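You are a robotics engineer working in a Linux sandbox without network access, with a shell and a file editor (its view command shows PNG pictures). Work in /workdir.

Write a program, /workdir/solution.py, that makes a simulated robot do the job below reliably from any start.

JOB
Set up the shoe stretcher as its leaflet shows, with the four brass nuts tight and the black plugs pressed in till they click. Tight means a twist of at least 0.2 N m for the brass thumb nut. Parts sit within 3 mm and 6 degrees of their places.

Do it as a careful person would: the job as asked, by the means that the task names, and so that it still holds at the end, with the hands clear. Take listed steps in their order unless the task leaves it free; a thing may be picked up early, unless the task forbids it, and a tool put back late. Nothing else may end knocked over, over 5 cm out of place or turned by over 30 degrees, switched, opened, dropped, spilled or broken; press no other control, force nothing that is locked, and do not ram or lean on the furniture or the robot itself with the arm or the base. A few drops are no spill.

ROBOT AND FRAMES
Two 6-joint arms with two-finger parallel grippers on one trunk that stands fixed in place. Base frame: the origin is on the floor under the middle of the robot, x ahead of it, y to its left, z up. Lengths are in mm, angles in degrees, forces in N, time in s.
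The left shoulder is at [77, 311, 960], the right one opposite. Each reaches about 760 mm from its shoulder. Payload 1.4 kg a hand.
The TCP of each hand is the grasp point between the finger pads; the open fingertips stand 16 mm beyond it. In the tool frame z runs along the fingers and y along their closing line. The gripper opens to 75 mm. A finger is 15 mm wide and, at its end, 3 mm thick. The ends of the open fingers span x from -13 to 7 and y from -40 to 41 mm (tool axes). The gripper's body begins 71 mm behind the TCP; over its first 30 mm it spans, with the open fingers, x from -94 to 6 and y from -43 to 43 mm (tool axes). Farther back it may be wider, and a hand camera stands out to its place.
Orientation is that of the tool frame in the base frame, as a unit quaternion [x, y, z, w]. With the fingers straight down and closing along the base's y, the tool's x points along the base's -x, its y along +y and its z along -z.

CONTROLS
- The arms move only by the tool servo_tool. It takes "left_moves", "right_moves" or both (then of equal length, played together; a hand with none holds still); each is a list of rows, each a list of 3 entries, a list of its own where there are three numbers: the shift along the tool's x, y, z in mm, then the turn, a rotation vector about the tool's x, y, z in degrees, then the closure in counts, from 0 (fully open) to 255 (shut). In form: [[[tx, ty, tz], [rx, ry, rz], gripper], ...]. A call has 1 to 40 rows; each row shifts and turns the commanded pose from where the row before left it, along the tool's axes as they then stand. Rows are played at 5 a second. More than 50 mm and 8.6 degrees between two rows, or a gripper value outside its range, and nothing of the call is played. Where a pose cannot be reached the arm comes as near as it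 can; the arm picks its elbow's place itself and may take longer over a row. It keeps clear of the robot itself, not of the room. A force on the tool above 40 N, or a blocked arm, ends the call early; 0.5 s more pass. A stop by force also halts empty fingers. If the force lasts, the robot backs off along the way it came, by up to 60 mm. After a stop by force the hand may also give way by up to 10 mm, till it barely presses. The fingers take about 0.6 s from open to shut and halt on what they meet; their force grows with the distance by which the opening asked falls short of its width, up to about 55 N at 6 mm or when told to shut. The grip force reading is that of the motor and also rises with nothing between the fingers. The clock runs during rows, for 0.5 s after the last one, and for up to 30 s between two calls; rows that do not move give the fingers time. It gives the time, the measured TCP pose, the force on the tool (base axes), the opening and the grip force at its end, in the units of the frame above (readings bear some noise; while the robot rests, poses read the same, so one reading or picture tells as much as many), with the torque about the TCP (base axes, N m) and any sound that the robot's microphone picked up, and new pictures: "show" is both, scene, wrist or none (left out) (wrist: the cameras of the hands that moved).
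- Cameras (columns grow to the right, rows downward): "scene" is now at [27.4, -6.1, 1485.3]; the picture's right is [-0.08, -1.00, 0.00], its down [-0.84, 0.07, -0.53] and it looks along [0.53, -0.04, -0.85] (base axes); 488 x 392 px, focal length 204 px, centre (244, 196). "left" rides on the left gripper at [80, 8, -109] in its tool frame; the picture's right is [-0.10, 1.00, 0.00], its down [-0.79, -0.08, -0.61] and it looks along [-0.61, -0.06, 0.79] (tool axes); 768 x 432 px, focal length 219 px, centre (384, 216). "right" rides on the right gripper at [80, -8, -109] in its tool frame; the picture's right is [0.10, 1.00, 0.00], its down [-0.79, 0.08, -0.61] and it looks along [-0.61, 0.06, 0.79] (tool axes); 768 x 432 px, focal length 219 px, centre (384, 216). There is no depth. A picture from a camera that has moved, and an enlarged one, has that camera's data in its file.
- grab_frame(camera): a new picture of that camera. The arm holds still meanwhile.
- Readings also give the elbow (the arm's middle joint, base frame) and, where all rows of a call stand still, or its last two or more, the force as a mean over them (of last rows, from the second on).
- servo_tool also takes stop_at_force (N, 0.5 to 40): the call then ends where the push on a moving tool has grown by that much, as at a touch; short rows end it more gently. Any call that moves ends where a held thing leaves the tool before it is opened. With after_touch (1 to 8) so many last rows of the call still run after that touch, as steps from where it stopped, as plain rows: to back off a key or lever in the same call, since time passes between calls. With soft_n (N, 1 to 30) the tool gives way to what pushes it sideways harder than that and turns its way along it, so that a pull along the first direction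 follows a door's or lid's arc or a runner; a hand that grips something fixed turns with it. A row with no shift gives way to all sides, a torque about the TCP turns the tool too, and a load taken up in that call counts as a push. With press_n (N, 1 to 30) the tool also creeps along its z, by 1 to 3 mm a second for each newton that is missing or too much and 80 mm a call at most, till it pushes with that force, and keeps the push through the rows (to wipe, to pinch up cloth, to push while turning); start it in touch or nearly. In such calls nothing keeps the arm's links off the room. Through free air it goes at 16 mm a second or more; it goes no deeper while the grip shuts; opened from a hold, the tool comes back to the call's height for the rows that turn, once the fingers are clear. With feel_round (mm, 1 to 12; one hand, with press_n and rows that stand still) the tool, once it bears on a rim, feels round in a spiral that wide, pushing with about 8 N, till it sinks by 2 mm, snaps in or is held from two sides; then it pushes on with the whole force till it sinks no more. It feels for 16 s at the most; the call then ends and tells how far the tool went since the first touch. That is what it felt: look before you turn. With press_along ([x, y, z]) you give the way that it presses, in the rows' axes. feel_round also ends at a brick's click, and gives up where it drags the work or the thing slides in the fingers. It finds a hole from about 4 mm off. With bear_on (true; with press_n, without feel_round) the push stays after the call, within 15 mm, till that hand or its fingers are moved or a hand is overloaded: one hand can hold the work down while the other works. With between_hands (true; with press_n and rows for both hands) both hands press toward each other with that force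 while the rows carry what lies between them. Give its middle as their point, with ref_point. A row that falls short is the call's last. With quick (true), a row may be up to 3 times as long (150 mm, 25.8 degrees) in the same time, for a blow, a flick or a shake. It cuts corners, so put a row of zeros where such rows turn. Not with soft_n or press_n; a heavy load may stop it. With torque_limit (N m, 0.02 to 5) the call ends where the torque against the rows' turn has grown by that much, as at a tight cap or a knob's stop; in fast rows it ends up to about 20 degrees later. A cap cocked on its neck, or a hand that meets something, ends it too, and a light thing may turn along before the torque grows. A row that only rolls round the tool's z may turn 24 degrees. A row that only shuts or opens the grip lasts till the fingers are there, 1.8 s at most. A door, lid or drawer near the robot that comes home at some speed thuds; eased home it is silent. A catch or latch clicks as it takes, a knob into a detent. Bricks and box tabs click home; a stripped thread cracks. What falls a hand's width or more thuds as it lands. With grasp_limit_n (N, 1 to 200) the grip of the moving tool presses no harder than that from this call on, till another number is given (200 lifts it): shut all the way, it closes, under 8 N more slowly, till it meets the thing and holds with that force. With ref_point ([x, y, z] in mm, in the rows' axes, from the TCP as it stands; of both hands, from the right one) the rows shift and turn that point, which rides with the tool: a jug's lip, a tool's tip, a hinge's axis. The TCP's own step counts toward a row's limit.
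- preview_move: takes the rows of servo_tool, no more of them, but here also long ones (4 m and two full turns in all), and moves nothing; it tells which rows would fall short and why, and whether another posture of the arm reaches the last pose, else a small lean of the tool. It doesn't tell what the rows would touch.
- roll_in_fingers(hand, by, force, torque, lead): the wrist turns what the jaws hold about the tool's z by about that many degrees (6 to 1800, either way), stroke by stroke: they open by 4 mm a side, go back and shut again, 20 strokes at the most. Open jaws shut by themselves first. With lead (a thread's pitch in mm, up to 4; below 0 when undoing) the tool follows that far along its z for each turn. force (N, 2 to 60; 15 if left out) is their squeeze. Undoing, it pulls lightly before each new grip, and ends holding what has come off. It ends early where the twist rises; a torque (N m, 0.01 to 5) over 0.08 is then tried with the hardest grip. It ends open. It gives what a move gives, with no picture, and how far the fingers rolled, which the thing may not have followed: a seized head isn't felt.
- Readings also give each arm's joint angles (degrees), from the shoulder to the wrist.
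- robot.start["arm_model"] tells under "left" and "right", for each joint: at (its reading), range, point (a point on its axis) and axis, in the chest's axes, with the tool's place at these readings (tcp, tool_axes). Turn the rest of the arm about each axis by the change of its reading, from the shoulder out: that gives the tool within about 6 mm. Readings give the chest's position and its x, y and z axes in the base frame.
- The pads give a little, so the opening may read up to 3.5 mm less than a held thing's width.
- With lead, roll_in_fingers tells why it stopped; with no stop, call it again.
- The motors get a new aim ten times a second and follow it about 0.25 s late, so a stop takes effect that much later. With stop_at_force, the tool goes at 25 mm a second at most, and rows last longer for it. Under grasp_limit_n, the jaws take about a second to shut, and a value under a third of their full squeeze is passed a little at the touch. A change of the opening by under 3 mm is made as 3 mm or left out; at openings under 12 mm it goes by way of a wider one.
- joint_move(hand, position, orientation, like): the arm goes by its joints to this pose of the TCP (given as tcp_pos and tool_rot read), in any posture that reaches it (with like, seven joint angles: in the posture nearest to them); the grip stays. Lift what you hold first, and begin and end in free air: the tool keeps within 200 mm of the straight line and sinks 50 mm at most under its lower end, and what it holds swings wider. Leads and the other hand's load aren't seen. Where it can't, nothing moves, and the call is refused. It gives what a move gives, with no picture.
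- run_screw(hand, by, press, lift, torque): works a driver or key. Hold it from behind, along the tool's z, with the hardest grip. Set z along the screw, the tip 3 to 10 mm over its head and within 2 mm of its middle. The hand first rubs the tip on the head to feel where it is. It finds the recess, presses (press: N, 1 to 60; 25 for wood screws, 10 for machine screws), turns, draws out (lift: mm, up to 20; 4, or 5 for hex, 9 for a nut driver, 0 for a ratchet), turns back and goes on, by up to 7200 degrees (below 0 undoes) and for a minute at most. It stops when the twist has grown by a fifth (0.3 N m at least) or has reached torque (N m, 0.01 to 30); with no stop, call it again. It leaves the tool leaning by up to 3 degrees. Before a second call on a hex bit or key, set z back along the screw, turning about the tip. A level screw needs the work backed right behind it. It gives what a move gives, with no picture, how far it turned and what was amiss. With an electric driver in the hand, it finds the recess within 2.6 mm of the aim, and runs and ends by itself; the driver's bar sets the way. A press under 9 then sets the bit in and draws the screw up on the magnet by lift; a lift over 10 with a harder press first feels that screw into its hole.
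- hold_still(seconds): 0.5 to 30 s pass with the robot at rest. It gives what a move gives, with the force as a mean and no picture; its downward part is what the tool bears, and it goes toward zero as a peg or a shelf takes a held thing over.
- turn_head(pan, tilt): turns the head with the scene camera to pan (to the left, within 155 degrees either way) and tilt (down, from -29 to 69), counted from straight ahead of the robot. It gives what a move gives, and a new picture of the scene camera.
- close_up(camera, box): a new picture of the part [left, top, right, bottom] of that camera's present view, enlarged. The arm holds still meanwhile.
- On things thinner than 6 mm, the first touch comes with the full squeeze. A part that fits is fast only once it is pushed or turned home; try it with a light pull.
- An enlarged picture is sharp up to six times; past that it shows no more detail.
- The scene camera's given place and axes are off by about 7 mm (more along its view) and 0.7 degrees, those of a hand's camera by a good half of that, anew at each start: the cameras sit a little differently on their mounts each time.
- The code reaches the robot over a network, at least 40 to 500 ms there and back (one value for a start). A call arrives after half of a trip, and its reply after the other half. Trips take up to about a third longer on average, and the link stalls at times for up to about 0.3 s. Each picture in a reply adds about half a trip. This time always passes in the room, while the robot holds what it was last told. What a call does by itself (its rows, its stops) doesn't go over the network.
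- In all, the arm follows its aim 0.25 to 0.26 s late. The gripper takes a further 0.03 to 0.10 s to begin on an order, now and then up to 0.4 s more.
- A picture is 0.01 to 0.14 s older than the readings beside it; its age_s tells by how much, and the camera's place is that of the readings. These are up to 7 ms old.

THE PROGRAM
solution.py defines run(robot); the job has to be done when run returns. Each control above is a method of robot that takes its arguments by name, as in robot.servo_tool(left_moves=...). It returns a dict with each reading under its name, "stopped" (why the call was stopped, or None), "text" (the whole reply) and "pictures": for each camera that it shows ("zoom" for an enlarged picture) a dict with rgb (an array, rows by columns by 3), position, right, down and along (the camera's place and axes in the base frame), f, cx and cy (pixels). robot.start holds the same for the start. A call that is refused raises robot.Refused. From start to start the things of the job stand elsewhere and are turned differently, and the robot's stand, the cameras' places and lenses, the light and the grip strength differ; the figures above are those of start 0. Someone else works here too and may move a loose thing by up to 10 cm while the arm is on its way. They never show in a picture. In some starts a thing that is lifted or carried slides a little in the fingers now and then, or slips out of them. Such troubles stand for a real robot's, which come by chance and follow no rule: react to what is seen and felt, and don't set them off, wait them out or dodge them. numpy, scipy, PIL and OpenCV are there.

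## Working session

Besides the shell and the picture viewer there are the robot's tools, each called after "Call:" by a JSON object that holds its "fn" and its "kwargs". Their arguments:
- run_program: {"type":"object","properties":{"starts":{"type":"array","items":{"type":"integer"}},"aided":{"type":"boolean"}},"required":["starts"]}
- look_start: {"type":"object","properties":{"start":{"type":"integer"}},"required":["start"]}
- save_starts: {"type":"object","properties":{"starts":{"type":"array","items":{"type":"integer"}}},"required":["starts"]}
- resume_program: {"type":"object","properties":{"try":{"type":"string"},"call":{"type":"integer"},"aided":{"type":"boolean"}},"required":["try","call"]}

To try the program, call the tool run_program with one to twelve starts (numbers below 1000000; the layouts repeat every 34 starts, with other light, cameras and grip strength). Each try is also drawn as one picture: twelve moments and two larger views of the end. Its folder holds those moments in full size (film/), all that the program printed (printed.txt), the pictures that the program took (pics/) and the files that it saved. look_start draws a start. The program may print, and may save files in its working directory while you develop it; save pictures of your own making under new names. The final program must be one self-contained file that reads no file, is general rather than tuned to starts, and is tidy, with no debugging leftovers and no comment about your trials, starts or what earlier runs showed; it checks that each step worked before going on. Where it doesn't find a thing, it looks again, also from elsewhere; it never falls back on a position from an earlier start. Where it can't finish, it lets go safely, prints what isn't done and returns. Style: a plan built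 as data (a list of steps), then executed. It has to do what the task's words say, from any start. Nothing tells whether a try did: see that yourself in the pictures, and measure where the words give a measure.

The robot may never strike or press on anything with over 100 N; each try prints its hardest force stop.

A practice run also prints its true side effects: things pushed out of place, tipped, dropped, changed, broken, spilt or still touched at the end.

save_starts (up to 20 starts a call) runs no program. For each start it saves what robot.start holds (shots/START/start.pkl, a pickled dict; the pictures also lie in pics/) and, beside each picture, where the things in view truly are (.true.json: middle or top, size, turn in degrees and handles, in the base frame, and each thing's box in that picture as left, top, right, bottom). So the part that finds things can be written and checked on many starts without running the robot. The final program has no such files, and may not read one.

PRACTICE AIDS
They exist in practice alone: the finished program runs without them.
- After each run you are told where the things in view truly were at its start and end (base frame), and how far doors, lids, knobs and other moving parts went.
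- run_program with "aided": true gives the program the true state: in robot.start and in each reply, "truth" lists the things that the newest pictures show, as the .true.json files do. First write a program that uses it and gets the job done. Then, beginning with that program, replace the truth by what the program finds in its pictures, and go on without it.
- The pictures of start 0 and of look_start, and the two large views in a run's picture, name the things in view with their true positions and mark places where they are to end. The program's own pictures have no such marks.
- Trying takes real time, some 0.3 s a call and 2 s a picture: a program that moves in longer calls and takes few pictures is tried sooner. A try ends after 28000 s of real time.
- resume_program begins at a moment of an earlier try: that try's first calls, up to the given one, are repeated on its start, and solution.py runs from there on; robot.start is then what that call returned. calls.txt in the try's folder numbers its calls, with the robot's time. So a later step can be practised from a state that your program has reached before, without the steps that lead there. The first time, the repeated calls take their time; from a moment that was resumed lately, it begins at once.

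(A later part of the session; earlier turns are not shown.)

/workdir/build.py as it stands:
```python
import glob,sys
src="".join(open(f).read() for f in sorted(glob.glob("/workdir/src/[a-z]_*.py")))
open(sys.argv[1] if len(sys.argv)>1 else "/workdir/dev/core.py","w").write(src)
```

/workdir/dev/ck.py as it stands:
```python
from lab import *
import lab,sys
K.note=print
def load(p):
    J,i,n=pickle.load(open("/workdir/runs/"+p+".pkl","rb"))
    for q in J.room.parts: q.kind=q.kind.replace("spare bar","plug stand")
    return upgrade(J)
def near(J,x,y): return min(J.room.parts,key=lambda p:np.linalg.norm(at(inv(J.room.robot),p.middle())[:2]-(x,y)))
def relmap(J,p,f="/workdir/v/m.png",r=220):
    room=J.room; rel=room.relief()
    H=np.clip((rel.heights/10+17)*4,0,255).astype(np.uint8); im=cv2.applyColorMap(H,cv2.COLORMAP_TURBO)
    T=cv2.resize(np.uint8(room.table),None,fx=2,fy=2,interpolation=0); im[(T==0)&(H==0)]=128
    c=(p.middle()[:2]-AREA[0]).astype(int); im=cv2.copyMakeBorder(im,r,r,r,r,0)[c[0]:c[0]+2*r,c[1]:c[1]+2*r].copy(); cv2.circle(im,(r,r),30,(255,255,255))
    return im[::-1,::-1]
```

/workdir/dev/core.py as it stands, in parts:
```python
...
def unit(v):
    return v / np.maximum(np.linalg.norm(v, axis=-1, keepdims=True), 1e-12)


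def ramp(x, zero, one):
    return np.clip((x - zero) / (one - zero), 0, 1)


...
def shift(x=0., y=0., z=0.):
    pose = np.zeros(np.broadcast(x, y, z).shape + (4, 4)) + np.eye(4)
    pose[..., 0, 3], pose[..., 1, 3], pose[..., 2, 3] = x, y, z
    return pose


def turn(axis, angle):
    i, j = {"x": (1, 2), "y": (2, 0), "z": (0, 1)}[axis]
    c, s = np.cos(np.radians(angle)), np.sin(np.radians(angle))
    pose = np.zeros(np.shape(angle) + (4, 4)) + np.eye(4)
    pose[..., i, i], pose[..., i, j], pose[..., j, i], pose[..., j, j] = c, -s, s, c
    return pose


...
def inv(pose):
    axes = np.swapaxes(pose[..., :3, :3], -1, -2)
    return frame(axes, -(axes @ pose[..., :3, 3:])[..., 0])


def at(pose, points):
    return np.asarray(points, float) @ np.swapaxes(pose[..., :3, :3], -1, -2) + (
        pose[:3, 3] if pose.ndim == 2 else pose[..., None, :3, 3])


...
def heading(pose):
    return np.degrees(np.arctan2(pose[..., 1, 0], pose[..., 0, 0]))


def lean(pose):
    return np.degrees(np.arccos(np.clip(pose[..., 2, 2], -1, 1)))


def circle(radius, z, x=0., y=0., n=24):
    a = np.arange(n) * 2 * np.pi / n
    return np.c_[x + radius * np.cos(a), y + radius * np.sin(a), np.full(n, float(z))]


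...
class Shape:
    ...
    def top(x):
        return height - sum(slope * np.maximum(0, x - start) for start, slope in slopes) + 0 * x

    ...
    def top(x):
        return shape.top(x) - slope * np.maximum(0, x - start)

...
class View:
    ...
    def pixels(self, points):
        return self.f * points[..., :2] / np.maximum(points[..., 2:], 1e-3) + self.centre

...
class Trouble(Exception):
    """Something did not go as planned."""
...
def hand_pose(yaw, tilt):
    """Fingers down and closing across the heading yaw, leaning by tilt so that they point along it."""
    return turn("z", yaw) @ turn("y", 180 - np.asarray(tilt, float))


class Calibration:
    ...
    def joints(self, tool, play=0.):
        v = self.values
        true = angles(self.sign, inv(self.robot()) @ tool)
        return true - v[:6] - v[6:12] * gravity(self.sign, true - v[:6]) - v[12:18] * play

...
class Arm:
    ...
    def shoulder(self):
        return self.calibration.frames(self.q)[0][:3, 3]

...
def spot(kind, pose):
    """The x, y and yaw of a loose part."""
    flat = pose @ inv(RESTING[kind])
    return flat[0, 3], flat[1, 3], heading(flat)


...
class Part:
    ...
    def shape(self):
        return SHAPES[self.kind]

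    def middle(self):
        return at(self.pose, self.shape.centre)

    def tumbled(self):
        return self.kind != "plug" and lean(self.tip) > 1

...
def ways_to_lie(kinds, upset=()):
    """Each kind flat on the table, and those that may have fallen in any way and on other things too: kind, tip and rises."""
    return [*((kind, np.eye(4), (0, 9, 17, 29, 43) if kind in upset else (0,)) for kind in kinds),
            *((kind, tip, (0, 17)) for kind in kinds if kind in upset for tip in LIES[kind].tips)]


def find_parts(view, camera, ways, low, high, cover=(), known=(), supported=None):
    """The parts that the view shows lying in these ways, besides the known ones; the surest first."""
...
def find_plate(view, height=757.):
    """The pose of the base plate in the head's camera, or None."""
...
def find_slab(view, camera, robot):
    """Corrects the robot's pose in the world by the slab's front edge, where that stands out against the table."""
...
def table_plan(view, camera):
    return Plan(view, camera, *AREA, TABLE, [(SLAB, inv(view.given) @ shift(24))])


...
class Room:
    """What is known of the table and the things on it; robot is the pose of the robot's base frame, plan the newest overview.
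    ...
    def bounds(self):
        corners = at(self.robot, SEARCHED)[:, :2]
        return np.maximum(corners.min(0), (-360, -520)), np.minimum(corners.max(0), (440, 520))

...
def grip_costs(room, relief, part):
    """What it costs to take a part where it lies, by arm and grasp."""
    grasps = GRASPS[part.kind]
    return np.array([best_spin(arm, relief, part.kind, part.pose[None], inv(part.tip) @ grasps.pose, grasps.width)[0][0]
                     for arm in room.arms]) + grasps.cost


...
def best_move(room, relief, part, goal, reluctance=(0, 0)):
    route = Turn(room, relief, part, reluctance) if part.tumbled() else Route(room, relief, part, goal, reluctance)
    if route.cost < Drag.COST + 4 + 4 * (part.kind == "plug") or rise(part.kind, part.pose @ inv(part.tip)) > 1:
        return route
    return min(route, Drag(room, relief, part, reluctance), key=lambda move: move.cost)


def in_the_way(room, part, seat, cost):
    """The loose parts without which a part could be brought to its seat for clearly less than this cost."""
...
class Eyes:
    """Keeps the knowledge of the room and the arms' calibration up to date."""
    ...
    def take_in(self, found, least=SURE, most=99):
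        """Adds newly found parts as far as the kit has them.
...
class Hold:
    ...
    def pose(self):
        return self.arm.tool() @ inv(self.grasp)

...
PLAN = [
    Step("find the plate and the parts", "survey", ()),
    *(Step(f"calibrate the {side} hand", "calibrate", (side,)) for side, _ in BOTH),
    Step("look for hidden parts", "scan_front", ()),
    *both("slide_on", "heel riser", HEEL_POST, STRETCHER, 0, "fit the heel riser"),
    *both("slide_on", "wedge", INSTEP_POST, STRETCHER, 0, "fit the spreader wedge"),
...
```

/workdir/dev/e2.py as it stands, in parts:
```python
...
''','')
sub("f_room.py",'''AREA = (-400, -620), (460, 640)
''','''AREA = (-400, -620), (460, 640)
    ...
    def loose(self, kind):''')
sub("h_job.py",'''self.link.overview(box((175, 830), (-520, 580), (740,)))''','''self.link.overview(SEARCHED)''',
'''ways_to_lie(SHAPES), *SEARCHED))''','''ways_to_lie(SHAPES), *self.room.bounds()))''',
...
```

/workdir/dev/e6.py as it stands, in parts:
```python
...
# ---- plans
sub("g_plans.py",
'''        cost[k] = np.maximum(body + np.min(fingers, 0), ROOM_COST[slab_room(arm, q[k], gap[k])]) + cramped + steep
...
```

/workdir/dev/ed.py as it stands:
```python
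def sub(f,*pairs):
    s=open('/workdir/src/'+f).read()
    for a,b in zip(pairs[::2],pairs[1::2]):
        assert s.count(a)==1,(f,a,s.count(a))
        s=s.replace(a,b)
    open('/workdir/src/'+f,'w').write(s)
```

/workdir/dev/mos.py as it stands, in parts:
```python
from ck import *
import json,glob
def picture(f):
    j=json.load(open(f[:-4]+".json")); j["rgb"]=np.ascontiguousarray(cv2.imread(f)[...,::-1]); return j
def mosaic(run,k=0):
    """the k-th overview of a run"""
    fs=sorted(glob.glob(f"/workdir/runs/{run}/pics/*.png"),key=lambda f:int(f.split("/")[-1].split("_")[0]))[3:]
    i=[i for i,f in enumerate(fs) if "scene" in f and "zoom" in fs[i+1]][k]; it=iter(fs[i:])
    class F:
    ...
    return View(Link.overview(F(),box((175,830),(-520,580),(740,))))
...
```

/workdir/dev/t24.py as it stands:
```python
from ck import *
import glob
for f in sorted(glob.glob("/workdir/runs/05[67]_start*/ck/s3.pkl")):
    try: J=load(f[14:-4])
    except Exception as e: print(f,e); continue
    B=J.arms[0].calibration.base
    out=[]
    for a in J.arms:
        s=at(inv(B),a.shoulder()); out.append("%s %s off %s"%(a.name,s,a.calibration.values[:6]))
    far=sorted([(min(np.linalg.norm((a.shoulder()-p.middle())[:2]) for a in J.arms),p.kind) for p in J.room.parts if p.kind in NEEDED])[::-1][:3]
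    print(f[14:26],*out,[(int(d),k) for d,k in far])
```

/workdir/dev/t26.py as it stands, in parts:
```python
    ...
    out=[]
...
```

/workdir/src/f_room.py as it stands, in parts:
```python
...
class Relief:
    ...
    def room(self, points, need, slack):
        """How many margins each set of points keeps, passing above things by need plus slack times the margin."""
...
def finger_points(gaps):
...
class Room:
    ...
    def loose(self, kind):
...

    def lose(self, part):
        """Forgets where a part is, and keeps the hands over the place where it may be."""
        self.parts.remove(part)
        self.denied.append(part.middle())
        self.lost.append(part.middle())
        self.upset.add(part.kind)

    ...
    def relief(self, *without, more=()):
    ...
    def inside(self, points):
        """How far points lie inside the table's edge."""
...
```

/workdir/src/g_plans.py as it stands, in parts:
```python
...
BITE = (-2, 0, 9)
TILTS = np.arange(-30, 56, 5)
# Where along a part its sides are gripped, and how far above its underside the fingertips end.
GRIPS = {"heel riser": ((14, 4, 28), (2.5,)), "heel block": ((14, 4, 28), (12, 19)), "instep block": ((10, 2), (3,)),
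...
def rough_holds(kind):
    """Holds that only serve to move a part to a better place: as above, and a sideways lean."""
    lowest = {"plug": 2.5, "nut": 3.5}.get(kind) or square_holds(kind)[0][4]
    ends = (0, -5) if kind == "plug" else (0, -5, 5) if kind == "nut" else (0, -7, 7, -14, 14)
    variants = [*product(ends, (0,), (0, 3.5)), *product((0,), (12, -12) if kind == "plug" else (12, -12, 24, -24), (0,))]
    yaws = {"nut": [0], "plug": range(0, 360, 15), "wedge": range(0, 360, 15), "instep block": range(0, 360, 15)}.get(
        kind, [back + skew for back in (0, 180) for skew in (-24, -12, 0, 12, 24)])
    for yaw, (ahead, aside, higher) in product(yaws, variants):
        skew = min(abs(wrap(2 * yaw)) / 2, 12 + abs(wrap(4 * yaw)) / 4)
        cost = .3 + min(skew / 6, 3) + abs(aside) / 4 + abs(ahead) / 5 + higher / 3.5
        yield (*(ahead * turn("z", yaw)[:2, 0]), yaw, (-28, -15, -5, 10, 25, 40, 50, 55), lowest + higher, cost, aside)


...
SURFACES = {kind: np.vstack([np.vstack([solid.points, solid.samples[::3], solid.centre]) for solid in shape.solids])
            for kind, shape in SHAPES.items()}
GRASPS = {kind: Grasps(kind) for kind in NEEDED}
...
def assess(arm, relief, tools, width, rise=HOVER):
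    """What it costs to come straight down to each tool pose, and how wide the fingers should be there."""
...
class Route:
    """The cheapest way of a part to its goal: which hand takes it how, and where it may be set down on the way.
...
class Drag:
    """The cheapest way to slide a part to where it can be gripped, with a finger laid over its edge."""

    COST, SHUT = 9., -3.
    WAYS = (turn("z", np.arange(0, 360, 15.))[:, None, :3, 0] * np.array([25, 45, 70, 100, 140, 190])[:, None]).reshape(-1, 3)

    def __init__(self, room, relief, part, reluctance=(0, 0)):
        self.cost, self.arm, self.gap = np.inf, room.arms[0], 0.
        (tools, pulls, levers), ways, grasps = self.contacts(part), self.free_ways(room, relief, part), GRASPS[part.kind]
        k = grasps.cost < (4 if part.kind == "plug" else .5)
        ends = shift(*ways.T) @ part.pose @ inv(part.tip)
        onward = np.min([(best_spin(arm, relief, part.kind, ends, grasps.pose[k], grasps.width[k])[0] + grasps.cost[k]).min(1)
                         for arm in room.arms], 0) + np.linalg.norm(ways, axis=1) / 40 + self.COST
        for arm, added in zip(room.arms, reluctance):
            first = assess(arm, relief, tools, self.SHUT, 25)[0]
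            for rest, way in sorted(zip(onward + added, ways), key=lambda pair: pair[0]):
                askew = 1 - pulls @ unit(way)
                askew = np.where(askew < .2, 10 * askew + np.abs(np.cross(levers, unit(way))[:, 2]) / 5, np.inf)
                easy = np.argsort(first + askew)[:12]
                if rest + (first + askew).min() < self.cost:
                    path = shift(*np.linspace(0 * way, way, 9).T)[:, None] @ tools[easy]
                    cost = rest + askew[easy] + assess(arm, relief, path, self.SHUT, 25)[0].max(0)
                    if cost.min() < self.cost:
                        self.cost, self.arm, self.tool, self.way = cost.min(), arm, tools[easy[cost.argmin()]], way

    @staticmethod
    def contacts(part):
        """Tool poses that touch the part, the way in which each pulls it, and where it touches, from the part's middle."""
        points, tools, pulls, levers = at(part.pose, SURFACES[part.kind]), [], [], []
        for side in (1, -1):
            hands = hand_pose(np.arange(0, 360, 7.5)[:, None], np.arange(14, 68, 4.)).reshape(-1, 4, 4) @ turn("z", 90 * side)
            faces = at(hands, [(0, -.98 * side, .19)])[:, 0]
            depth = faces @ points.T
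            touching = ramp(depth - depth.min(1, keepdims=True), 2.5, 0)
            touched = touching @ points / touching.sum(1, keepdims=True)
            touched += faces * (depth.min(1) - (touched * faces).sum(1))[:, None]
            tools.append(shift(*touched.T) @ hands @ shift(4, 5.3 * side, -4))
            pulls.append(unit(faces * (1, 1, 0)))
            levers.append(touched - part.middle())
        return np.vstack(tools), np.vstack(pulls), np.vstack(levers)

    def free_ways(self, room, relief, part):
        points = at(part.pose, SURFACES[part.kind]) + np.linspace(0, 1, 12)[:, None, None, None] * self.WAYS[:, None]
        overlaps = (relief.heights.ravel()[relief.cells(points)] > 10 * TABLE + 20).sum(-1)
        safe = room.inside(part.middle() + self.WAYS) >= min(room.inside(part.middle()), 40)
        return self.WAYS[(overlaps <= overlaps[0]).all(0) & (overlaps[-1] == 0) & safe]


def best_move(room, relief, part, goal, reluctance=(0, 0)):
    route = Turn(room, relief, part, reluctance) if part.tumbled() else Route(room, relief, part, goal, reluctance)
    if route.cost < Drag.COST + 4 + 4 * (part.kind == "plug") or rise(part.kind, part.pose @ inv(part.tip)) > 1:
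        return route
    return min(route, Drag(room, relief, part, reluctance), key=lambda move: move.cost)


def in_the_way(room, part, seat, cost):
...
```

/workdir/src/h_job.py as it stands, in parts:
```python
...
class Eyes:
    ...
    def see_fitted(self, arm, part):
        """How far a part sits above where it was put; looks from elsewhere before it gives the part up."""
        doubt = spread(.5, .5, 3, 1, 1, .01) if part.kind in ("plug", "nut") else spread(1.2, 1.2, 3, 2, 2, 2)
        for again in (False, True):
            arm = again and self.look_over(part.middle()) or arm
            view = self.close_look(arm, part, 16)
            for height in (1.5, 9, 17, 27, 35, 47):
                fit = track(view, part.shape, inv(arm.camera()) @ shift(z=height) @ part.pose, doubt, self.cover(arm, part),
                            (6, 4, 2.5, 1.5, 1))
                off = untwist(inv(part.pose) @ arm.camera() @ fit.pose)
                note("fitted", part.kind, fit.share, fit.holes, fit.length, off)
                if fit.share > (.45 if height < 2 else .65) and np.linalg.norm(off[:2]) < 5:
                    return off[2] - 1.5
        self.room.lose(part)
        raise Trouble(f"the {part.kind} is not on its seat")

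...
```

View /workdir/v/m25.png

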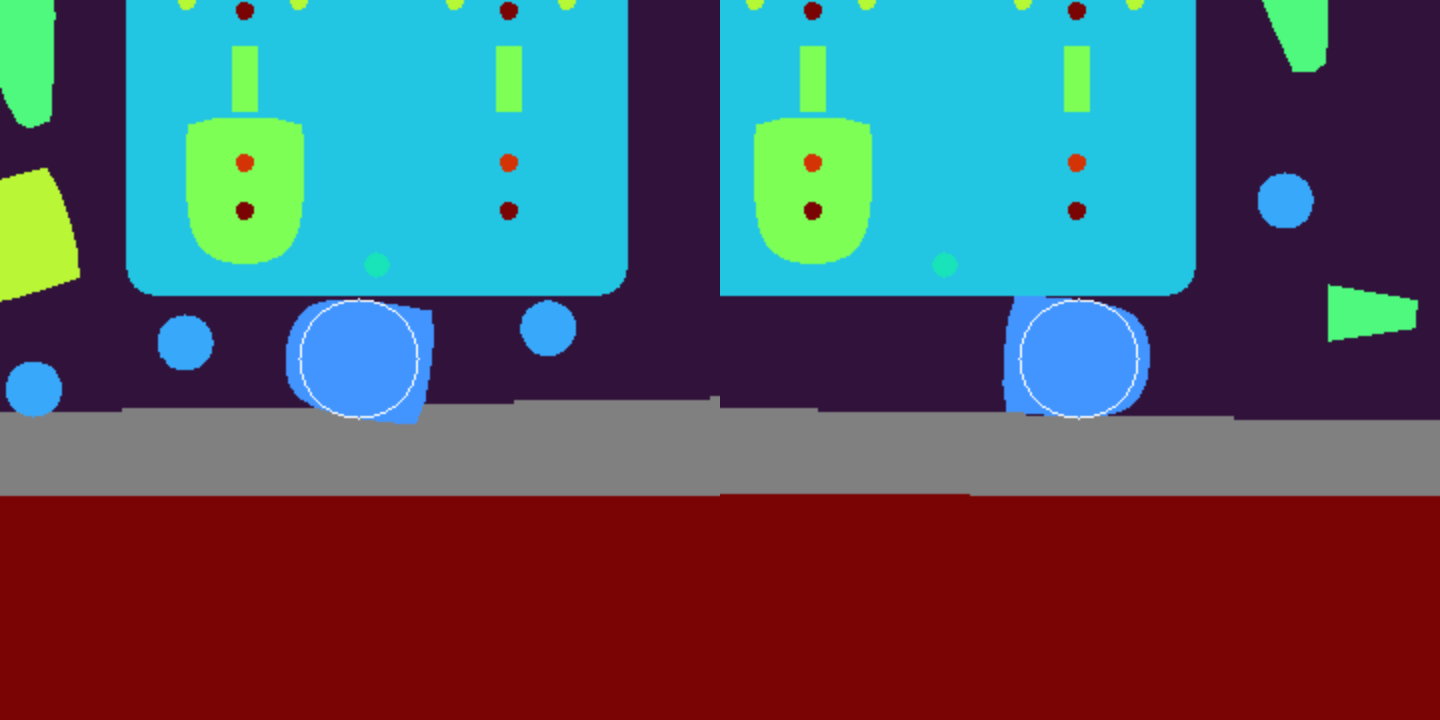

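```bash
cd /workdir; grep -v "loose\|rival\|sink" runs/058_start25/notes.txt | cut -c1-200 | head -50; grep -v "loose\|rival\|sink" runs/059_start25/notes.txt | cut -c1-200 | head -40; ls dev/exp*; cd dev; python3 t26.py | tail -12; python3 t24.py | cut -c1-12,150-
```

```text
131 dist 732.37
131 EXP 3.50 90 2.38 69.00 [-10.8  84.5  49.3 -24.1  79.7  88. ]
133 travel missed [ 2.7 11.6  1.9 -1.3  0.5  0.1]
142 from [0.4 0.9 0.3] [-12.4  -1.7   5.6]
143 dragged [-24.1  -3.8  -0.4] [ 9.6  1.3 -1.9]
147 MOVED [-3.5  2.   0. ]
149 dist 729.08
149 EXP 3.50 65 2.84 63.00 [ -8.4  80.1  48.1 -12.6  89.6  66.9]
156 from [ 0.6 -0.3  1. ] [-12.8  -2.9   4.5]
157 dragged [-26.3  -3.   -3.3] [11.   0.9 -0.9]
162 round [(1.91, 0, array([-16.8,  -3.3,   0. ])), (0.85, 0, array([ -58., -125.,    0.]))]
163 MOVED [-17.1  -3.2   0. ]
165 dist 711.85
165 EXP 7 90 2.16 54.00 [-9.6 77.1 50.4 -2.9 85.2 88.8]
171 from [0.7 0.7 0.7] [-12.4  -1.5   4. ]
172 dragged [-28.   -3.1  -3. ] [9.6 1.3 3. ]
176 MOVED [-6.2 -0.2  0. ]
178 dist 705.10
178 EXP 2 0 3.04 60.00 [-3.2 75.2 49.7 -6.  97.5  6.6]
186 from [ 1.7 -0.   1.2] [-9.  -0.5  3.2]
187 dragged [-26.7  -1.2  -2. ] [11.2  1.3 -1.9]
192 round [(1.89, 0, array([-15.2,  -0.2,   0. ])), (0.79, 0, array([-81.9, -98.3,   0. ])), (0.55, 0, array([  72.9, -125.6,    0. ]))]
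193 MOVED [-15.2  -0.3   0. ]
131 EXP 4 0 0.27 15.00 [-11.5  32.1 108.1  24.1  88.2  -1.5]
137 from [1.4 0.6 0.8] [0.6 1.8 6. ]
138 dragged [-9.7 -2.   0.2] [7.1 2.2 2. ]
142 MOVED [-1.7 -1.8  0. ]
144 EXP 4 0 1.03 50.00 [-12.8  20.4 149.5 -40.8  85.6  -1.4]
150 from [2.2 1.1 0.5] [-0.7  1.2  4.6]
151 dragged [-15.   -3.4  -0.9] [3.7 1.6 1.8]
155 MOVED [ 0.1 -0.5  0. ]
157 EXP 4 65 1.20 55.00 [-28.   30.  149.7 -51.   63.5  46.8]
161 from [2.6 1.4 0.2] [ 0.1 -0.7  5.1]
162 dragged [-13.8  -5.7  -0.9] [ 4.4  0.1 -0.4]
166 MOVED [-3.2 -1.1  0. ]
168 EXP 4 90 1.20 55.00 [-31.9  34.2 149.1 -51.8  57.6  65.9]
174 from [ 1.6  1.2 -0.3] [-1.9 -1.9  5.8]
175 dragged [-13.3  -5.5  -0.9] [ 3.9  0.  -0.2]
179 MOVED [-0.9 -0.5  0. ]
181 EXP 8 90 1.20 55.00 [-31.3  34.3 149.1 -52.1  57.9  66.3]
188 from [3.6 3.  0.1] [-2.8 -1.1  4.7]
189 dragged [-16.4  -7.   -3.4] [4.3 0.4 3.4]
193 MOVED [-1.2  1.2  0. ]
195 EXP 4 45 1.20 55.00 [-25.4  26.7 150.2 -49.   65.5  28.6]
199 from [2.1 1.5 0.7] [-0.2  0.2  4.8]
200 dragged [-15.6  -7.3  -1. ] [4.  0.1 0.9]
204 MOVED [-0.6 -0.7  0. ]
207 EXP 4 0 0.20 0.00 [ -9.5  42.6  90.9  46.   89.  -15.7]
213 from [1.3 0.5 0.3] [0.5 1.6 5.4]
214 dragged [-10.1  -1.8   0.5] [7.7 2.5 2.1]
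218 MOVED [-2.4 -0.8  0. ]
220 EXP 4 0 1.78 20.00 [ -7.2  63.7  57.9  77.5  94.1 -12.5]
224 from [2.3 0.7 2.2] [ 2.4 -0.8  4.9]
225 dragged [-9.4 -2.7  0. ] [10.8  2.2  2.9]
229 MOVED [-2.7  0.4  0. ]
dev/exp_top.py
gap 0.0 h 2.5 0:(703, 52) 20:(704, 52) 40:(717, 55) 60:(736, 61) 90:(742, 60) 112:(716, 44)
gap 0.0 h 10 0:(713, 55) 20:(714, 55) 40:(726, 58) 60:(745, 65) 90:(750, 65) 112:(727, 48)
gap 0.0 h 18 0:(719, 57) 20:(720, 57) 40:(734, 61) 60:(750, 68) 90:(756, 70) 112:(737, 52)
gap 0.0 h 26 0:(728, 60) 20:(729, 60) 40:(739, 63) 60:(756, 71) 90:(759, 72) 112:(748, 57)
gap 30.0 h 2.5 0:(703, 52) 20:(669, 42) 40:(0,) 60:(0,) 90:(0,) 112:(0,)
gap 30.0 h 10 0:(713, 55) 20:(714, 55) 40:(726, 58) 60:(723, 55) 90:(732, 54) 112:(727, 48)
gap 30.0 h 18 0:(719, 57) 20:(720, 57) 40:(734, 61) 60:(750, 68) 90:(756, 70) 112:(737, 52)
gap 30.0 h 26 0:(728, 60) 20:(729, 60) 40:(739, 63) 60:(756, 71) 90:(759, 72) 112:(748, 57)
gap 45.0 h 2.5 0:(703, 52) 20:(0,) 40:(0,) 60:(0,) 90:(0,) 112:(0,)
gap 45.0 h 10 0:(713, 55) 20:(714, 55) 40:(692, 47) 60:(0,) 90:(0,) 112:(0,)
gap 45.0 h 18 0:(719, 57) 20:(720, 57) 40:(734, 61) 60:(750, 68) 90:(748, 62) 112:(737, 52)
gap 45.0 h 26 0:(728, 60) 20:(729, 60) 40:(739, 63) 60:(756, 71) 90:(759, 72) 112:(748, 57)
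056_start20/dge'), (471, 'right inner toe'), (459, 'plug')]
056_start21/ug'), (559, 'instep block'), (459, 'left inner toe')]
056_start22/ug'), (650, 'wedge'), (616, 'plug')]
056_start23/step block'), (659, 'instep block'), (612, 'plug')]
056_start24/step block'), (607, 'nut'), (578, 'left inner toe')]
056_start25/dge'), (655, 'plug'), (628, 'instep block')]
056_start26/ug'), (571, 'instep block'), (500, 'instep block')]
056_start27/step block'), (621, 'instep block'), (480, 'right inner toe')]
057_start28/dge'), (579, 'instep block'), (560, 'instep block')]
057_start29/step block'), (672, 'nut'), (586, 'instep block')]
057_start30/dge'), (528, 'instep block'), (512, 'right inner toe')]
057_start31/step block'), (607, 'instep block'), (531, 'right inner toe')]
057_start32/step block'), (590, 'wedge'), (548, 'instep block')]
057_start33/el block'), (543, 'instep block'), (532, 'nut')]
```

```bash
cd /workdir; grep -h "route.*\[\|drag\|loose plug" runs/055_start13/notes.txt | cut -c1-160 | sed -n 1,45p; grep -l "dragged" runs/05[3567]*/notes.txt; cat dev/ed.py; cat dev/sm.py
```

```text
285 loose plug 1.00 1.00 5.48 0.00 [-0.3 -1.6  0.3]
299 loose plug 1.00 1.00 6.22 0.00 [-0.3 -2.9 -0.1]
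342 loose plug 1.00 1.00 5.40 0.00 [ 0.6  1.  -0.1]
356 loose plug 1.00 1.00 5.90 0.00 [ 1.3 -0.5  0. ]
423 loose plug 1.00 1.00 5.16 0.00 [ 0.5 -0.6  0.1]
437 loose plug 1.00 1.00 6.00 0.00 [ 0.9 -2.  -0. ]
465 route plug right 15.28 [-100.    0.    0.] None
469 loose plug 0.98 0.98 5.45 0.00 [-0.4 -3.5 26.5]
469 route plug right 13.87 [-45.   0.   0.] None
475 drag from [ 0.2  0.3 -1.6] [-12.9  -0.1   4.9]
476 dragged None [-45.5  -0.5   0.9] [10.   0.  -1.2]
480 loose plug 0.95 0.95 5.38 30.00 [ 6.9 -2.6  3.2]
495 loose plug 1.00 1.00 6.13 0.00 [ 0.  -1.7  0. ]
runs/053_start15/notes.txt
runs/053_start7/notes.txt
runs/053_start8/notes.txt
runs/055_start13/notes.txt
runs/055_start17/notes.txt
runs/055_start7/notes.txt
runs/056_start23/notes.txt
runs/056_start24/notes.txt
runs/056_start25/notes.txt
runs/057_start28/notes.txt
runs/057_start29/notes.txt
def sub(f,*pairs):
    s=open('/workdir/src/'+f).read()
    for a,b in zip(pairs[::2],pairs[1::2]):
        assert s.count(a)==1,(f,a,s.count(a))
        s=s.replace(a,b)
    open('/workdir/src/'+f,'w').write(s)
"""summary of runs: python3 sm.py 051"""
import glob,sys,re
for d in sorted(glob.glob(f"/workdir/runs/{sys.argv[1]}_start*"),key=lambda d:int(d.split("start")[1])):
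    try: L=open(d+"/notes.txt").read().split("\n")
    except Exception: print(d,"no notes"); continue
    steps=[l for l in L if " STEP " in l]; print("==",d.split("/")[-1],steps[-1][:110] if steps else "")
    last=None;n=0
    for l in L:
        if "TROUBLE" in l or "   ! " in l and "twist" not in l and "torque" not in l:
            k=l.split(" ",1)[1]
            if k==last: n+=1; continue
            if n: print("      x",n); n=0
            last=k; print("   ",l[:170].replace("TROUBLE ",""))
    if n: print("      x",n)
```

```bash
cd /workdir; for f in $(grep -l "dragged" runs/05[3567]*/notes.txt); do echo == $f; grep -B4 -A4 "dragged" $f | grep "route\|dragged\|loose" | cut -c1-130 | head -14; done
```

```text
== runs/053_start15/notes.txt
75 loose heel riser 1.15 5.89 0.00 [-1.3  1.2 -0.2]
75 route heel riser right 10.10 [ 0. 25.  0.] None
80 dragged None [ 3.9 29.7 -0.1] [-5.5 -9.8  4. ]
81 route heel riser right 1.06 None True
84 loose heel riser 1.14 5.91 0.00 [ 2.  -0.8  0.2]
84 route heel riser right 1.06 None True
== runs/053_start7/notes.txt
74 route heel riser right 10.10 [-6.5 24.1  0. ] None
81 dragged None [-3.6 26.3 -1.6] [ -3.8 -10.8   3.6]
82 route heel riser left 0.65 None True
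86 loose heel riser 1.06 5.74 0.00 [-0.1 -5.   0.4]
86 route heel riser left 0.75 None True
649 loose heel block 1.15 2.80 0.00 [ 0.3 -1.4 -0.1]
649 route heel block left 10.78 [45.  0.  0.] None
654 dragged None [58.7 -0.7 -5. ] [-4.1 -1.4  1.4]
655 route heel block left 0.40 None True
658 loose heel block 0.00 0.00 0.00 [0. 0. 0.]
660 loose heel block 0.00 0.00 0.00 [-0.2  0.5 -0.7]
665 loose heel block 1.15 3.25 0.00 [ 0.7 -0.1 -0.1]
665 route heel block left 10.68 [45.  0.  0.] None
670 dragged None [58.  -3.2 -4.6] [-4.1 -1.   1.6]
== runs/053_start8/notes.txt
669 dragged None [-69.4   4.7  -0.1] [ 8.3 -0.6 -0.9]
670 route instep block right 9.45 None False
673 loose instep block 1.14 6.51 0.00 [1.8 2.8 0.8]
673 route instep block right 9.60 None False
== runs/055_start13/notes.txt
469 route plug right 13.87 [-45.   0.   0.] None
476 dragged None [-45.5  -0.5   0.9] [10.   0.  -1.2]
477 route plug right 4.33 None True
480 loose plug 0.95 0.95 5.38 30.00 [ 6.9 -2.6  3.2]
480 route plug right 7.32 None False
== runs/055_start17/notes.txt
391 route plug right 10.47 [-25.   0.   0.] None
398 dragged None [-24.7  -0.6   0.7] [ 7.1 -0.3  1.1]
399 route plug right 10.47 [-25.   0.   0.] None
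402 loose plug 0.75 0.75 3.12 68.00 [   6.7    4.5 -122.3]
405 route plug right 10.47 [-12.5 -21.7   0. ] None
412 dragged None [-18.3 -19.3  -4.1] [ 7.8 -0.  -2. ]
413 route plug right 10.70 None False
416 loose plug 0.91 0.91 4.51 0.00 [ 0.5 -1.   1.3]
712 loose heel block 1.00 1.00 5.55 0.00 [-1.1  0.9 -0.1]
712 route heel block left 13.44 [-100.    0.    0.] None
717 dragged None [-99.6   3.7   1. ] [7.7 0.6 0.3]
718 route heel block left 4.83 None True
721 loose heel block 1.00 1.00 5.46 0.00 [ 4.   3.2 -3.5]
721 route heel block left 7.16 None False
== runs/055_start7/notes.txt
92 loose heel riser 1.00 1.00 5.96 0.00 [ 1.  -0.5  0.3]
92 route heel riser left 12.31 [39.  22.5  0. ] None
97 dragged None [40.6 19.6 -0.9] [-6.3 -0.9  5.5]
98 route heel riser left 0.75 None True
101 loose heel riser 0.97 1.00 6.16 0.00 [-0.8 -1.1 -0.1]
101 route heel riser left 0.90 None True
757 route heel block left 19.93 [ 35.  -60.6   0. ] None
762 dragged None [ 42.7 -66.8  -3.4] [-2.5  4.9  3.3]
763 route heel block right 0.97 None True
767 loose heel block 0.99 1.00 6.18 0.00 [-18.9   0.4 -25.5]
767 route heel block left 6.95 None True
== runs/056_start23/notes.txt
534 dragged None [-70.4 -68.8   0.2] [ 7.8  2.3 -0.6]
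535 route instep block right 2.30 None True
538 loose instep block 1.00 1.00 4.66 0.00 [1.  3.1 1.5]
538 route instep block right 2.30 None True
== runs/056_start24/notes.txt
735 route instep block left 14.26 [-100.    0.    0.] None
742 dragged None [-102.2    1.2   -2.7] [ 7.5  0.6 -0.3]
743 route instep block left 5.61 None False
746 loose instep block 0.91 1.00 6.12 0.00 [ 1.5 -2.1  0.8]
746 route instep block left 5.64 None True
== runs/056_start25/notes.txt
79 route heel riser left 13.66 [-67.6  18.1   0. ] None
86 dragged None [-69.5  15.1  -2.6] [ 5.9 -2.2 -1.2]
87 route heel riser left 0.92 None True
90 loose heel riser 0.98 1.00 6.11 0.00 [-0.9 -1.3 -1.2]
90 route heel riser left 1.16 None True
== runs/057_start28/notes.txt
78 route heel riser right 12.56 [ 21.7 -12.5   0. ] None
85 dragged None [ 24.2 -10.8  -0.6] [-8.1  0.8  5.4]
86 route heel riser right 1.45 None True
89 loose heel riser 0.98 1.00 6.18 0.00 [0.2 0.8 0.1]
89 route heel riser right 1.45 None True
== runs/057_start29/notes.txt
147 loose heel riser 0.71 1.00 2.92 0.00 [ 0.4  0.6 -0. ]
147 route heel riser left 11.99 [-43.5 -11.6   0. ] None
152 dragged None [-41.6 -13.3  -0.5] [ 5.3 -9.1  0.1]
153 route heel riser right 0.90 None True
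157 loose heel riser 0.97 1.00 6.12 0.00 [1.8 0.3 0.9]
157 route heel riser right 0.90 None True
```

```bash
cd /workdir/dev; cat > e1.py <<'EOF'
from ed import sub
sub("g_plans.py",
'''        yield (*(ahead * turn("z", yaw)[:2, 0]), yaw, (-28, -15, -5, 10, 25, 40, 50, 55), lowest + higher, cost, aside)
''',
'''        yield (*(ahead * turn("z", yaw)[:2, 0]), yaw, ROUGH_TILTS, lowest + higher, cost, aside)
    if "heel" in kind:
        yield from ((0, 0, yaw, TILTS, lowest, 7, 0) for yaw in (90, 270))
''',
'''TILTS = np.arange(-30, 56, 5)
''','''TILTS, ROUGH_TILTS = np.arange(-30, 56, 5), (-28, -15, -5, 10, 25, 40, 50, 55)
''',
'''"""The cheapest way to slide a part to where it can be gripped, with a finger laid over its edge."""''',
'''"""The cheapest way to slide a part toward a place where it can be gripped, with a finger over its edge or in a hole."""''',
'''        (tools, pulls, levers), ways, grasps = self.contacts(part), self.free_ways(room, relief, part), GRASPS[part.kind]
        k = grasps.cost < (4 if part.kind == "plug" else .5)
''',
'''        contacts = [*self.over_edge(part), *self.in_holes(part)]
        tools, pulls, places, costs, strokes = (np.concatenate(column) for column in zip(*contacts))
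        ways, grasps, levers = self.free_ways(room, relief, part), GRASPS[part.kind], places - part.middle()
        k = grasps.cost < (4 if part.kind == "plug" else .5)
''',
'''            first = assess(arm, relief, tools, self.SHUT, 25)[0]
''','''            first = assess(arm, relief, tools, self.SHUT, 25)[0] + costs
''',
'''                    path = shift(*np.linspace(0 * way, way, 9).T)[:, None] @ tools[easy]
                    cost = rest + askew[easy] + assess(arm, relief, path, self.SHUT, 25)[0].max(0)
                    if cost.min() < self.cost:
                        self.cost, self.arm, self.tool, self.way = cost.min(), arm, tools[easy[cost.argmin()]], way
''',
'''                    path = shift(*np.linspace(0 * way, way, 9).T)[:, None] @ tools[easy]
                    cost = rest + (askew + costs)[easy] + assess(arm, relief, path, self.SHUT, 25)[0].max(0)
                    if cost.min() < self.cost:
                        best = easy[cost.argmin()]
                        self.cost, self.arm, self.tool = cost.min(), arm, tools[best]
                        self.way = unit(way) * min(np.linalg.norm(way), strokes[best])
''',
'''    @staticmethod
    def contacts(part):
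        """Tool poses that touch the part, the way in which each pulls it, and where it touches, from the part's middle."""
        points, tools, pulls, levers = at(part.pose, SURFACES[part.kind]), [], [], []
        for side in (1, -1):
            hands = hand_pose(np.arange(0, 360, 7.5)[:, None], np.arange(14, 68, 4.)).reshape(-1, 4, 4) @ turn("z", 90 * side)
            faces = at(hands, [(0, -.98 * side, .19)])[:, 0]
            depth = faces @ points.T
            touching = ramp(depth - depth.min(1, keepdims=True), 2.5, 0)
            touched = touching @ points / touching.sum(1, keepdims=True)
            touched += faces * (depth.min(1) - (touched * faces).sum(1))[:, None]
            tools.append(shift(*touched.T) @ hands @ shift(4, 5.3 * side, -4))
            pulls.append(unit(faces * (1, 1, 0)))
            levers.append(touched - part.middle())
        return np.vstack(tools), np.vstack(pulls), np.vstack(levers)
''',
'''    @staticmethod
    def over_edge(part):
        """Tool poses with a finger's back on the part; how each pulls, where it touches, its cost and its longest stroke.

        A flat finger only rolls a plug, and must stop before its tip gets over it."""
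        points = at(part.pose, SURFACES[part.kind])
        for side, (x, y, z) in product((1, -1), ((-4, 5.3, 4), (-1, 3.7, 11))):
            hands = hand_pose(np.arange(0, 360, 7.5)[:, None], np.arange(14, 72, 4.)).reshape(-1, 4, 4) @ turn("z", 90 * side)
            faces = at(hands, [(0, -.98 * side, .19)])[:, 0]
            depth = faces @ points.T
            touching = ramp(depth - depth.min(1, keepdims=True), 2.5, 0)
            touched = touching @ points / touching.sum(1, keepdims=True)
            touched += faces * (depth.min(1) - (touched * faces).sum(1))[:, None]
            flat = ramp(180 - lean(hands), 55, 70)
            strokes = np.where((flat > .3) & (part.kind == "plug"), 2 * (17 - z), np.inf)
            yield shift(*touched.T) @ hands @ shift(-x, y * side, -z), unit(faces * (1, 1, 0)), touched, 4 * flat + (z - 4) / 2, strokes

    @staticmethod
    def in_holes(part):
        """The same with a corner of the fingertips in one of the part's holes."""
        tips = finger_points(0.)[finger_points(0.)[:, 2] > 14]
        for (x, y, radius), roll in product(part.shape.holes, (0, 35, -35, 65, -65)):
            if radius > 4 and not part.tumbled():
                hands = hand_pose(np.arange(0, 360, 7.5)[:, None], np.arange(28, 66, 6.)).reshape(-1, 4, 4) @ turn("z", roll)
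                corners = at(hands, tips)
                corners = corners[np.arange(len(hands)), corners[..., 2].argmin(1)]
                mouth, pulls = at(part.pose, (x, y, part.shape.top(x) - 1)), -unit(hands[:, :3, 2] * (1, 1, 0))
                foot = ((at(part.pose, part.shape.points) - mouth) @ pulls.T).max(0)
                yield shift(*(mouth - corners).T) @ hands, pulls, mouth + 0 * pulls, 2 + 3 * ramp(foot, 25, 8), 70 + 0 * foot
''',
'''        points = at(part.pose, SURFACES[part.kind]) + np.linspace(0, 1, 12)[:, None, None, None] * self.WAYS[:, None]
''',
'''        points = at(part.pose, SURFACES[part.kind])
        points = points - 2 * unit(points - part.middle()) + np.linspace(0, 1, 12)[:, None, None, None] * self.WAYS[:, None]
''',
'''>= min(room.inside(part.middle()), 40)''','''>= min(room.inside(part.middle()) - 4, 40)''')
sub("f_room.py",
'''    def lose(self, part):
        """Forgets where a part is, and keeps the hands over the place where it may be."""
        self.parts.remove(part)
        self.denied.append(part.middle())
''','''    def lose(self, part, absent=True):
        """Forgets where a part is, and keeps the hands over the place where it may be."""
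        self.parts.remove(part)
        self.denied += [part.middle()] * absent
''')
sub("h_job.py",'''                self.room.lose(part)
                raise Trouble(f"the {part.kind} is not where it was")''','''                self.room.lose(part, absent=bool(arm))
                raise Trouble(f"the {part.kind} is not seen where it was")''')
EOF
python3 e1.py; cd ..; python3 build.py; cd dev; cat > t27.py <<'EOF'
from ck import *
for ck,x,y,step in (("057_start31/ck/s4",242,-60,5),("057_start33/ck/s4",243,-186,5),("055_start1/ck/s6",761,-217,7),("056_start25/ck/s6",None,None,7),("055_start1/ck/s6",781,-391,12)):
    J=load(ck); room=J.room
    p=near(J,x,y) if x else max(room.loose("wedge"),key=lambda p:p.middle()[0])
    print(ck,p.kind,np.array(spot(p.kind,p.pose)),at(inv(room.robot),p.middle()),[int(np.linalg.norm((a.shoulder()-p.middle())[:2])) for a in J.arms])
    m0=p.pose.copy()
    for d in ((0,) if p.kind!="plug" else (10,15,20,25,30,40,50)):
        p.pose=shift(-d)@m0
        rel=room.relief(p); t=time.time(); r=Route(room,rel,p,PLAN[step].arguments[1]); t1=time.time()
        D=Drag(room,rel,p); print("  r",int(np.linalg.norm((J.arms[1].shoulder()-p.middle())[:2])),"route %.1f"%r.cost,r.arm.name,r.width,"drag %.1f"%D.cost,"t %.1f %.1f"%(t1-t,time.time()-t1))
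        if np.isfinite(D.cost): print("     ",D.arm.name,D.way,"tilt",180-lean(D.tool),D.arm.calibration.joints(D.tool),"tip in part",at(inv(p.pose)@D.tool,(0,0,16)))
EOF
python3 t27.py
```

```text
057_start31/ck/s4 heel riser [-182.     9.4  -98. ] [233.2 -43.1 746. ] [405, 310]
  r 310 route 29.8 right 72.1 drag inf t 1.9 0.9
057_start33/ck/s4 heel riser [-181.7  -66.    85.8] [ 232.8 -191.3  746. ] [518, 212]
  r 212 route inf left 58.0 drag 15.5 t 0.1 0.7
      right [ -0. -70.   0.] tilt 28.0 [ 15.9  12.8 148.7  13.6  62.1 -45.4] tip in part [ 4.8 -0.1 13.5]
055_start1/ck/s6 wedge [ 237.5 -248.1  172.6] [ 750.6 -234.5  753. ] [879, 734]
  r 734 route inf left 27.2 drag 18.8 t 0.0 0.2
      right [-67.6 -18.1   0. ] tilt 63.999999999999986 [  6.9  83.4  42.   -3.4  76.9 -71.2] tip in part [ 0.2 -4.  28.7]
056_start25/ck/s6 wedge [269.6 280.8  -1.4] [776.7 363.3 753. ] [733, 987]
  r 987 route inf left 27.2 drag 20.0 t 0.0 0.3
      left [-60.6  35.    0. ] tilt 58.0 [ -8.   79.5  43.6   1.3  63.6 -80.6] tip in part [ 0.7 -4.1 28.5]
055_start1/ck/s6 plug [ 267.3 -406.4   44.2] [ 781.4 -391.5  749. ] [1003, 764]
  r 754 route inf left 18.0 drag inf t 0.0 0.3
  r 749 route inf left 18.0 drag 31.2 t 0.0 0.3
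      right [-12.   0.   0.] tilt 65.99999999999999 [-6.8 90.2 36.3 -7.  98.6 94. ] tip in part [10.4 -6.7 -1.4]
  r 744 route inf left 18.0 drag 27.7 t 0.0 0.3
      right [-26.   0.   0.] tilt 65.99999999999999 [-6.6 92.  32.9 -5.3 98.7 94. ] tip in part [  9.  -11.2  -7.5]
  r 739 route inf left 18.0 drag 25.0 t 0.0 0.3
      right [-26.   0.   0.] tilt 65.99999999999999 [-6.7 89.2 38.7 -8.4 98.6 94. ] tip in part [  9.  -11.2  -7.5]
  r 734 route inf left 18.0 drag 22.6 t 0.0 0.3
      right [-26.   0.   0.] tilt 61.999999999999986 [  -6.6   88.    37.3   -0.1   72.  -100. ] tip in part [  8.1 -11.5  -8.4]
  r 724 route inf left 18.0 drag 19.5 t 0.0 0.4
      right [-70.   0.   0.] tilt 58.0 [ -4.6  84.5  41.3   2.1  80.7 -95.9] tip in part [  7.  -13.3  -7.3]
  r 714 route inf left 18.0 drag 17.8 t 0.0 0.4
      right [-45.   0.   0.] tilt 58.0 [ -4.7  80.7  49.5  -2.3  80.6 -96. ] tip in part [  7.  -13.3  -7.3]
```

```bash
cd /workdir/dev; cat > t28.py <<'EOF'
from ck import *
J=load("057_start31/ck/s4"); room=J.room; p=near(J,242,-60); seat=PLAN[5].arguments[1]
o=in_the_way(room,p,seat,29.8); print([(q.kind,q.middle()) for q in o])
m=best_move(room,room.relief(p,*o),p,seat); print(type(m),m.cost,getattr(m,"way",None),m.arm.name,180-lean(m.tool))
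for q in o: print(grip_costs(room,room.relief(q),q).min(1))
EOF
python3 t28.py
cat > t29.py <<'EOF'
from mos import *
import mos
# false positives in the wider search area
for run in sys.argv[1:]:
    v=mosaic(run); cam=inv(find_plate(v)); plate=v.given@inv(cam)
    robot=inv(shift(*plate[:2,3],757)@turn("z",heading(plate)))
    room=Room(find_slab(v,cam,robot),[],table_plan(v,cam))
    found=find_parts(v,cam,ways_to_lie(SHAPES),*room.bounds())
    E=Eyes.__new__(Eyes); E.room=room; E.take_in(found)
    J=load(run+"/ck/s3")
    new=[p for p in room.parts if not any(q.kind==p.kind and np.linalg.norm(q.middle()-p.middle())<12 for q in J.room.parts)]
    gone=[q for q in J.room.parts if not any(q.kind==p.kind and np.linalg.norm(q.middle()-p.middle())<12 for p in room.parts)]
    rest=[p for p in found if p not in room.parts and p.merit>1.05 and p.kind!="plug stand"]
    f=lambda ps:[(p.kind,round(float(p.merit),2),*at(inv(room.robot),p.middle())[:2].round().astype(int).tolist()) for p in ps if p.kind!="plug stand"]
    print(run,"NEW",f(new),"GONE",f(gone),"NEAR",f(rest),"min",min(round(float(p.merit),2) for p in room.parts if p.kind!="plug stand"),flush=True)
EOF
R=$(cd ../runs; ls -d 053_* 055_* 056_* 057_* 054_start4 054_start9 054_start10); A=$(echo $R | cut -d' ' -f1-18); B=$(echo $R | cut -d' ' -f19-); (python3 t29.py $A > /tmp/a.txt 2>&1 &) ; python3 t29.py $B > /tmp/b.txt 2>&1; sleep 20; cat /tmp/a.txt /tmp/b.txt
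```

```text
[('nut', array([-166.7,  -85.7,  -10. ]))]
<class 'core.Drag'> 16.39437111084918 [ -0. -70.   0.] right 28.0
[ 3.9 12.6]
053_start0 NEW [] GONE [] NEAR [('plug', 1.2, 415, 451)] min 1.48
053_start11 NEW [] GONE [] NEAR [('plug', 1.09, 376, 413)] min 1.74
053_start12 NEW [] GONE [] NEAR [('plug', 1.23, 409, 508)] min 1.72
053_start15 NEW [] GONE [] NEAR [('plug', 1.11, 201, -232), ('plug', 1.06, 368, 394)] min 1.73
053_start2 NEW [] GONE [] NEAR [('plug', 1.22, 311, 449)] min 1.54
053_start3 NEW [('nut', 1.57, 192, -193)] GONE [('nut', 1.53, 199, -53)] NEAR [('plug', 1.07, 269, 463)] min 1.35
053_start5 NEW [] GONE [] NEAR [('plug', 1.17, 359, 462)] min 1.51
053_start6 NEW [] GONE [] NEAR [('plug', 1.14, 312, 511)] min 1.43
053_start7 NEW [] GONE [('nut', 1.61, 204, 43)] NEAR [('plug', 1.63, 806, 17), ('plug', 1.13, 277, 461)] min 1.5
053_start8 NEW [] GONE [] NEAR [('plug', 1.13, 405, 406)] min 1.68
Traceback (most recent call last):
  File "/workdir/dev/t29.py", line 10, in <module>
    J=load(run+"/ck/s3")
  File "/workdir/dev/ck.py", line 5, in load
    J,i,n=pickle.load(open("/workdir/runs/"+p+".pkl","rb"))
                      ~~~~^^^^^^^^^^^^^^^^^^^^^^^^^^^^^^^^
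FileNotFoundError: [Errno 2] No such file or directory: '/workdir/runs/054_start10/ck/s3.pkl'
055_start19 NEW [] GONE [] NEAR [('plug', 1.21, 310, 396)] min 1.73
055_start3 NEW [] GONE [] NEAR [('plug', 1.08, 269, 463)] min 1.34
055_start7 NEW [] GONE [('nut', 1.89, 190, 157)] NEAR [('plug', 1.57, 806, 17), ('plug', 1.11, 270, 463)] min 1.5
056_start20 NEW [] GONE [] NEAR [('plug', 1.15, 311, 498)] min 1.68
056_start21 NEW [] GONE [('nut', 1.85, 194, -90)] NEAR [('plug', 1.1, 271, 361)] min 1.81
056_start22 NEW [] GONE [] NEAR [('plug', 1.15, 370, 414)] min 1.8
056_start23 NEW [] GONE [] NEAR [('plug', 1.15, 376, 567)] min 1.73
056_start24 NEW [] GONE [] NEAR [('plug', 1.16, 420, 355)] min 1.58
056_start25 NEW [] GONE [] NEAR [('plug', 1.19, 402, 554)] min 1.5
056_start26 NEW [] GONE [] NEAR [('plug', 1.12, 319, 416)] min 1.75
056_start27 NEW [('plug', 1.92, 754, -279)] GONE [('plug', 1.46, 317, 506)] NEAR [('plug', 1.26, 316, 505)] min 1.4
057_start28 NEW [] GONE [] NEAR [('plug', 1.1, 376, 412), ('plug', 1.05, 230, -240)] min 1.51
057_start29 NEW [] GONE [] NEAR [('plug', 1.22, 367, 499)] min 1.67
057_start30 NEW [] GONE [] NEAR [('plug', 1.19, 315, 556)] min 1.71
057_start31 NEW [] GONE [] NEAR [('plug', 1.08, 319, 422)] min 1.74
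057_start32 NEW [] GONE [] NEAR [('plug', 1.09, 318, 459)] min 1.64
057_start33 NEW [] GONE [] NEAR [('plug', 1.13, 318, 350)] min 1.61
```

```bash
cd /workdir/dev; cat > e2.py <<'EOF'
from ed import sub
sub("f_room.py",'def lose(self, part, absent=True):','def lose(self, part):','        self.denied += [part.middle()] * absent\n','        self.denied.append(part.middle())\n')
sub("h_job.py",'self.room.lose(part, absent=bool(arm))','self.room.lose(part)')
EOF
python3 e2.py; python3 ../build.py; cat > t30.py <<'EOF'
from mos import *
v=mosaic("055_start7"); u=v.pixels(at(inv(v.given),np.array([[806,17,749.],[270,463,749]]))).astype(int)
im=np.uint8(np.clip(v.rgb[...,::-1],0,255)).copy()
for x,y in u: cv2.circle(im,(int(x),int(y)),30,(255,0,255),2)
cv2.imwrite("/workdir/v/m.png",cv2.resize(im,None,fx=.7,fy=.7,interpolation=cv2.INTER_AREA))
EOF
python3 t30.py;  R=$(cd ../runs; ls -d 055_start1 055_start13 055_start14 055_start17 055_start18); python3 t29.py $R
```

```text
055_start1 NEW [] GONE [] NEAR [('plug', 1.22, 412, 493)] min 1.7
055_start13 NEW [] GONE [] NEAR [('plug', 1.16, 407, 509)] min 1.78
055_start14 NEW [] GONE [('nut', 1.89, 189, -62)] NEAR [('plug', 1.17, 269, 509)] min 1.63
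055_start17 NEW [] GONE [] NEAR [('plug', 1.08, 319, 400)] min 1.65
055_start18 NEW [] GONE [] NEAR [('plug', 1.16, 311, 552)] min 1.72
```

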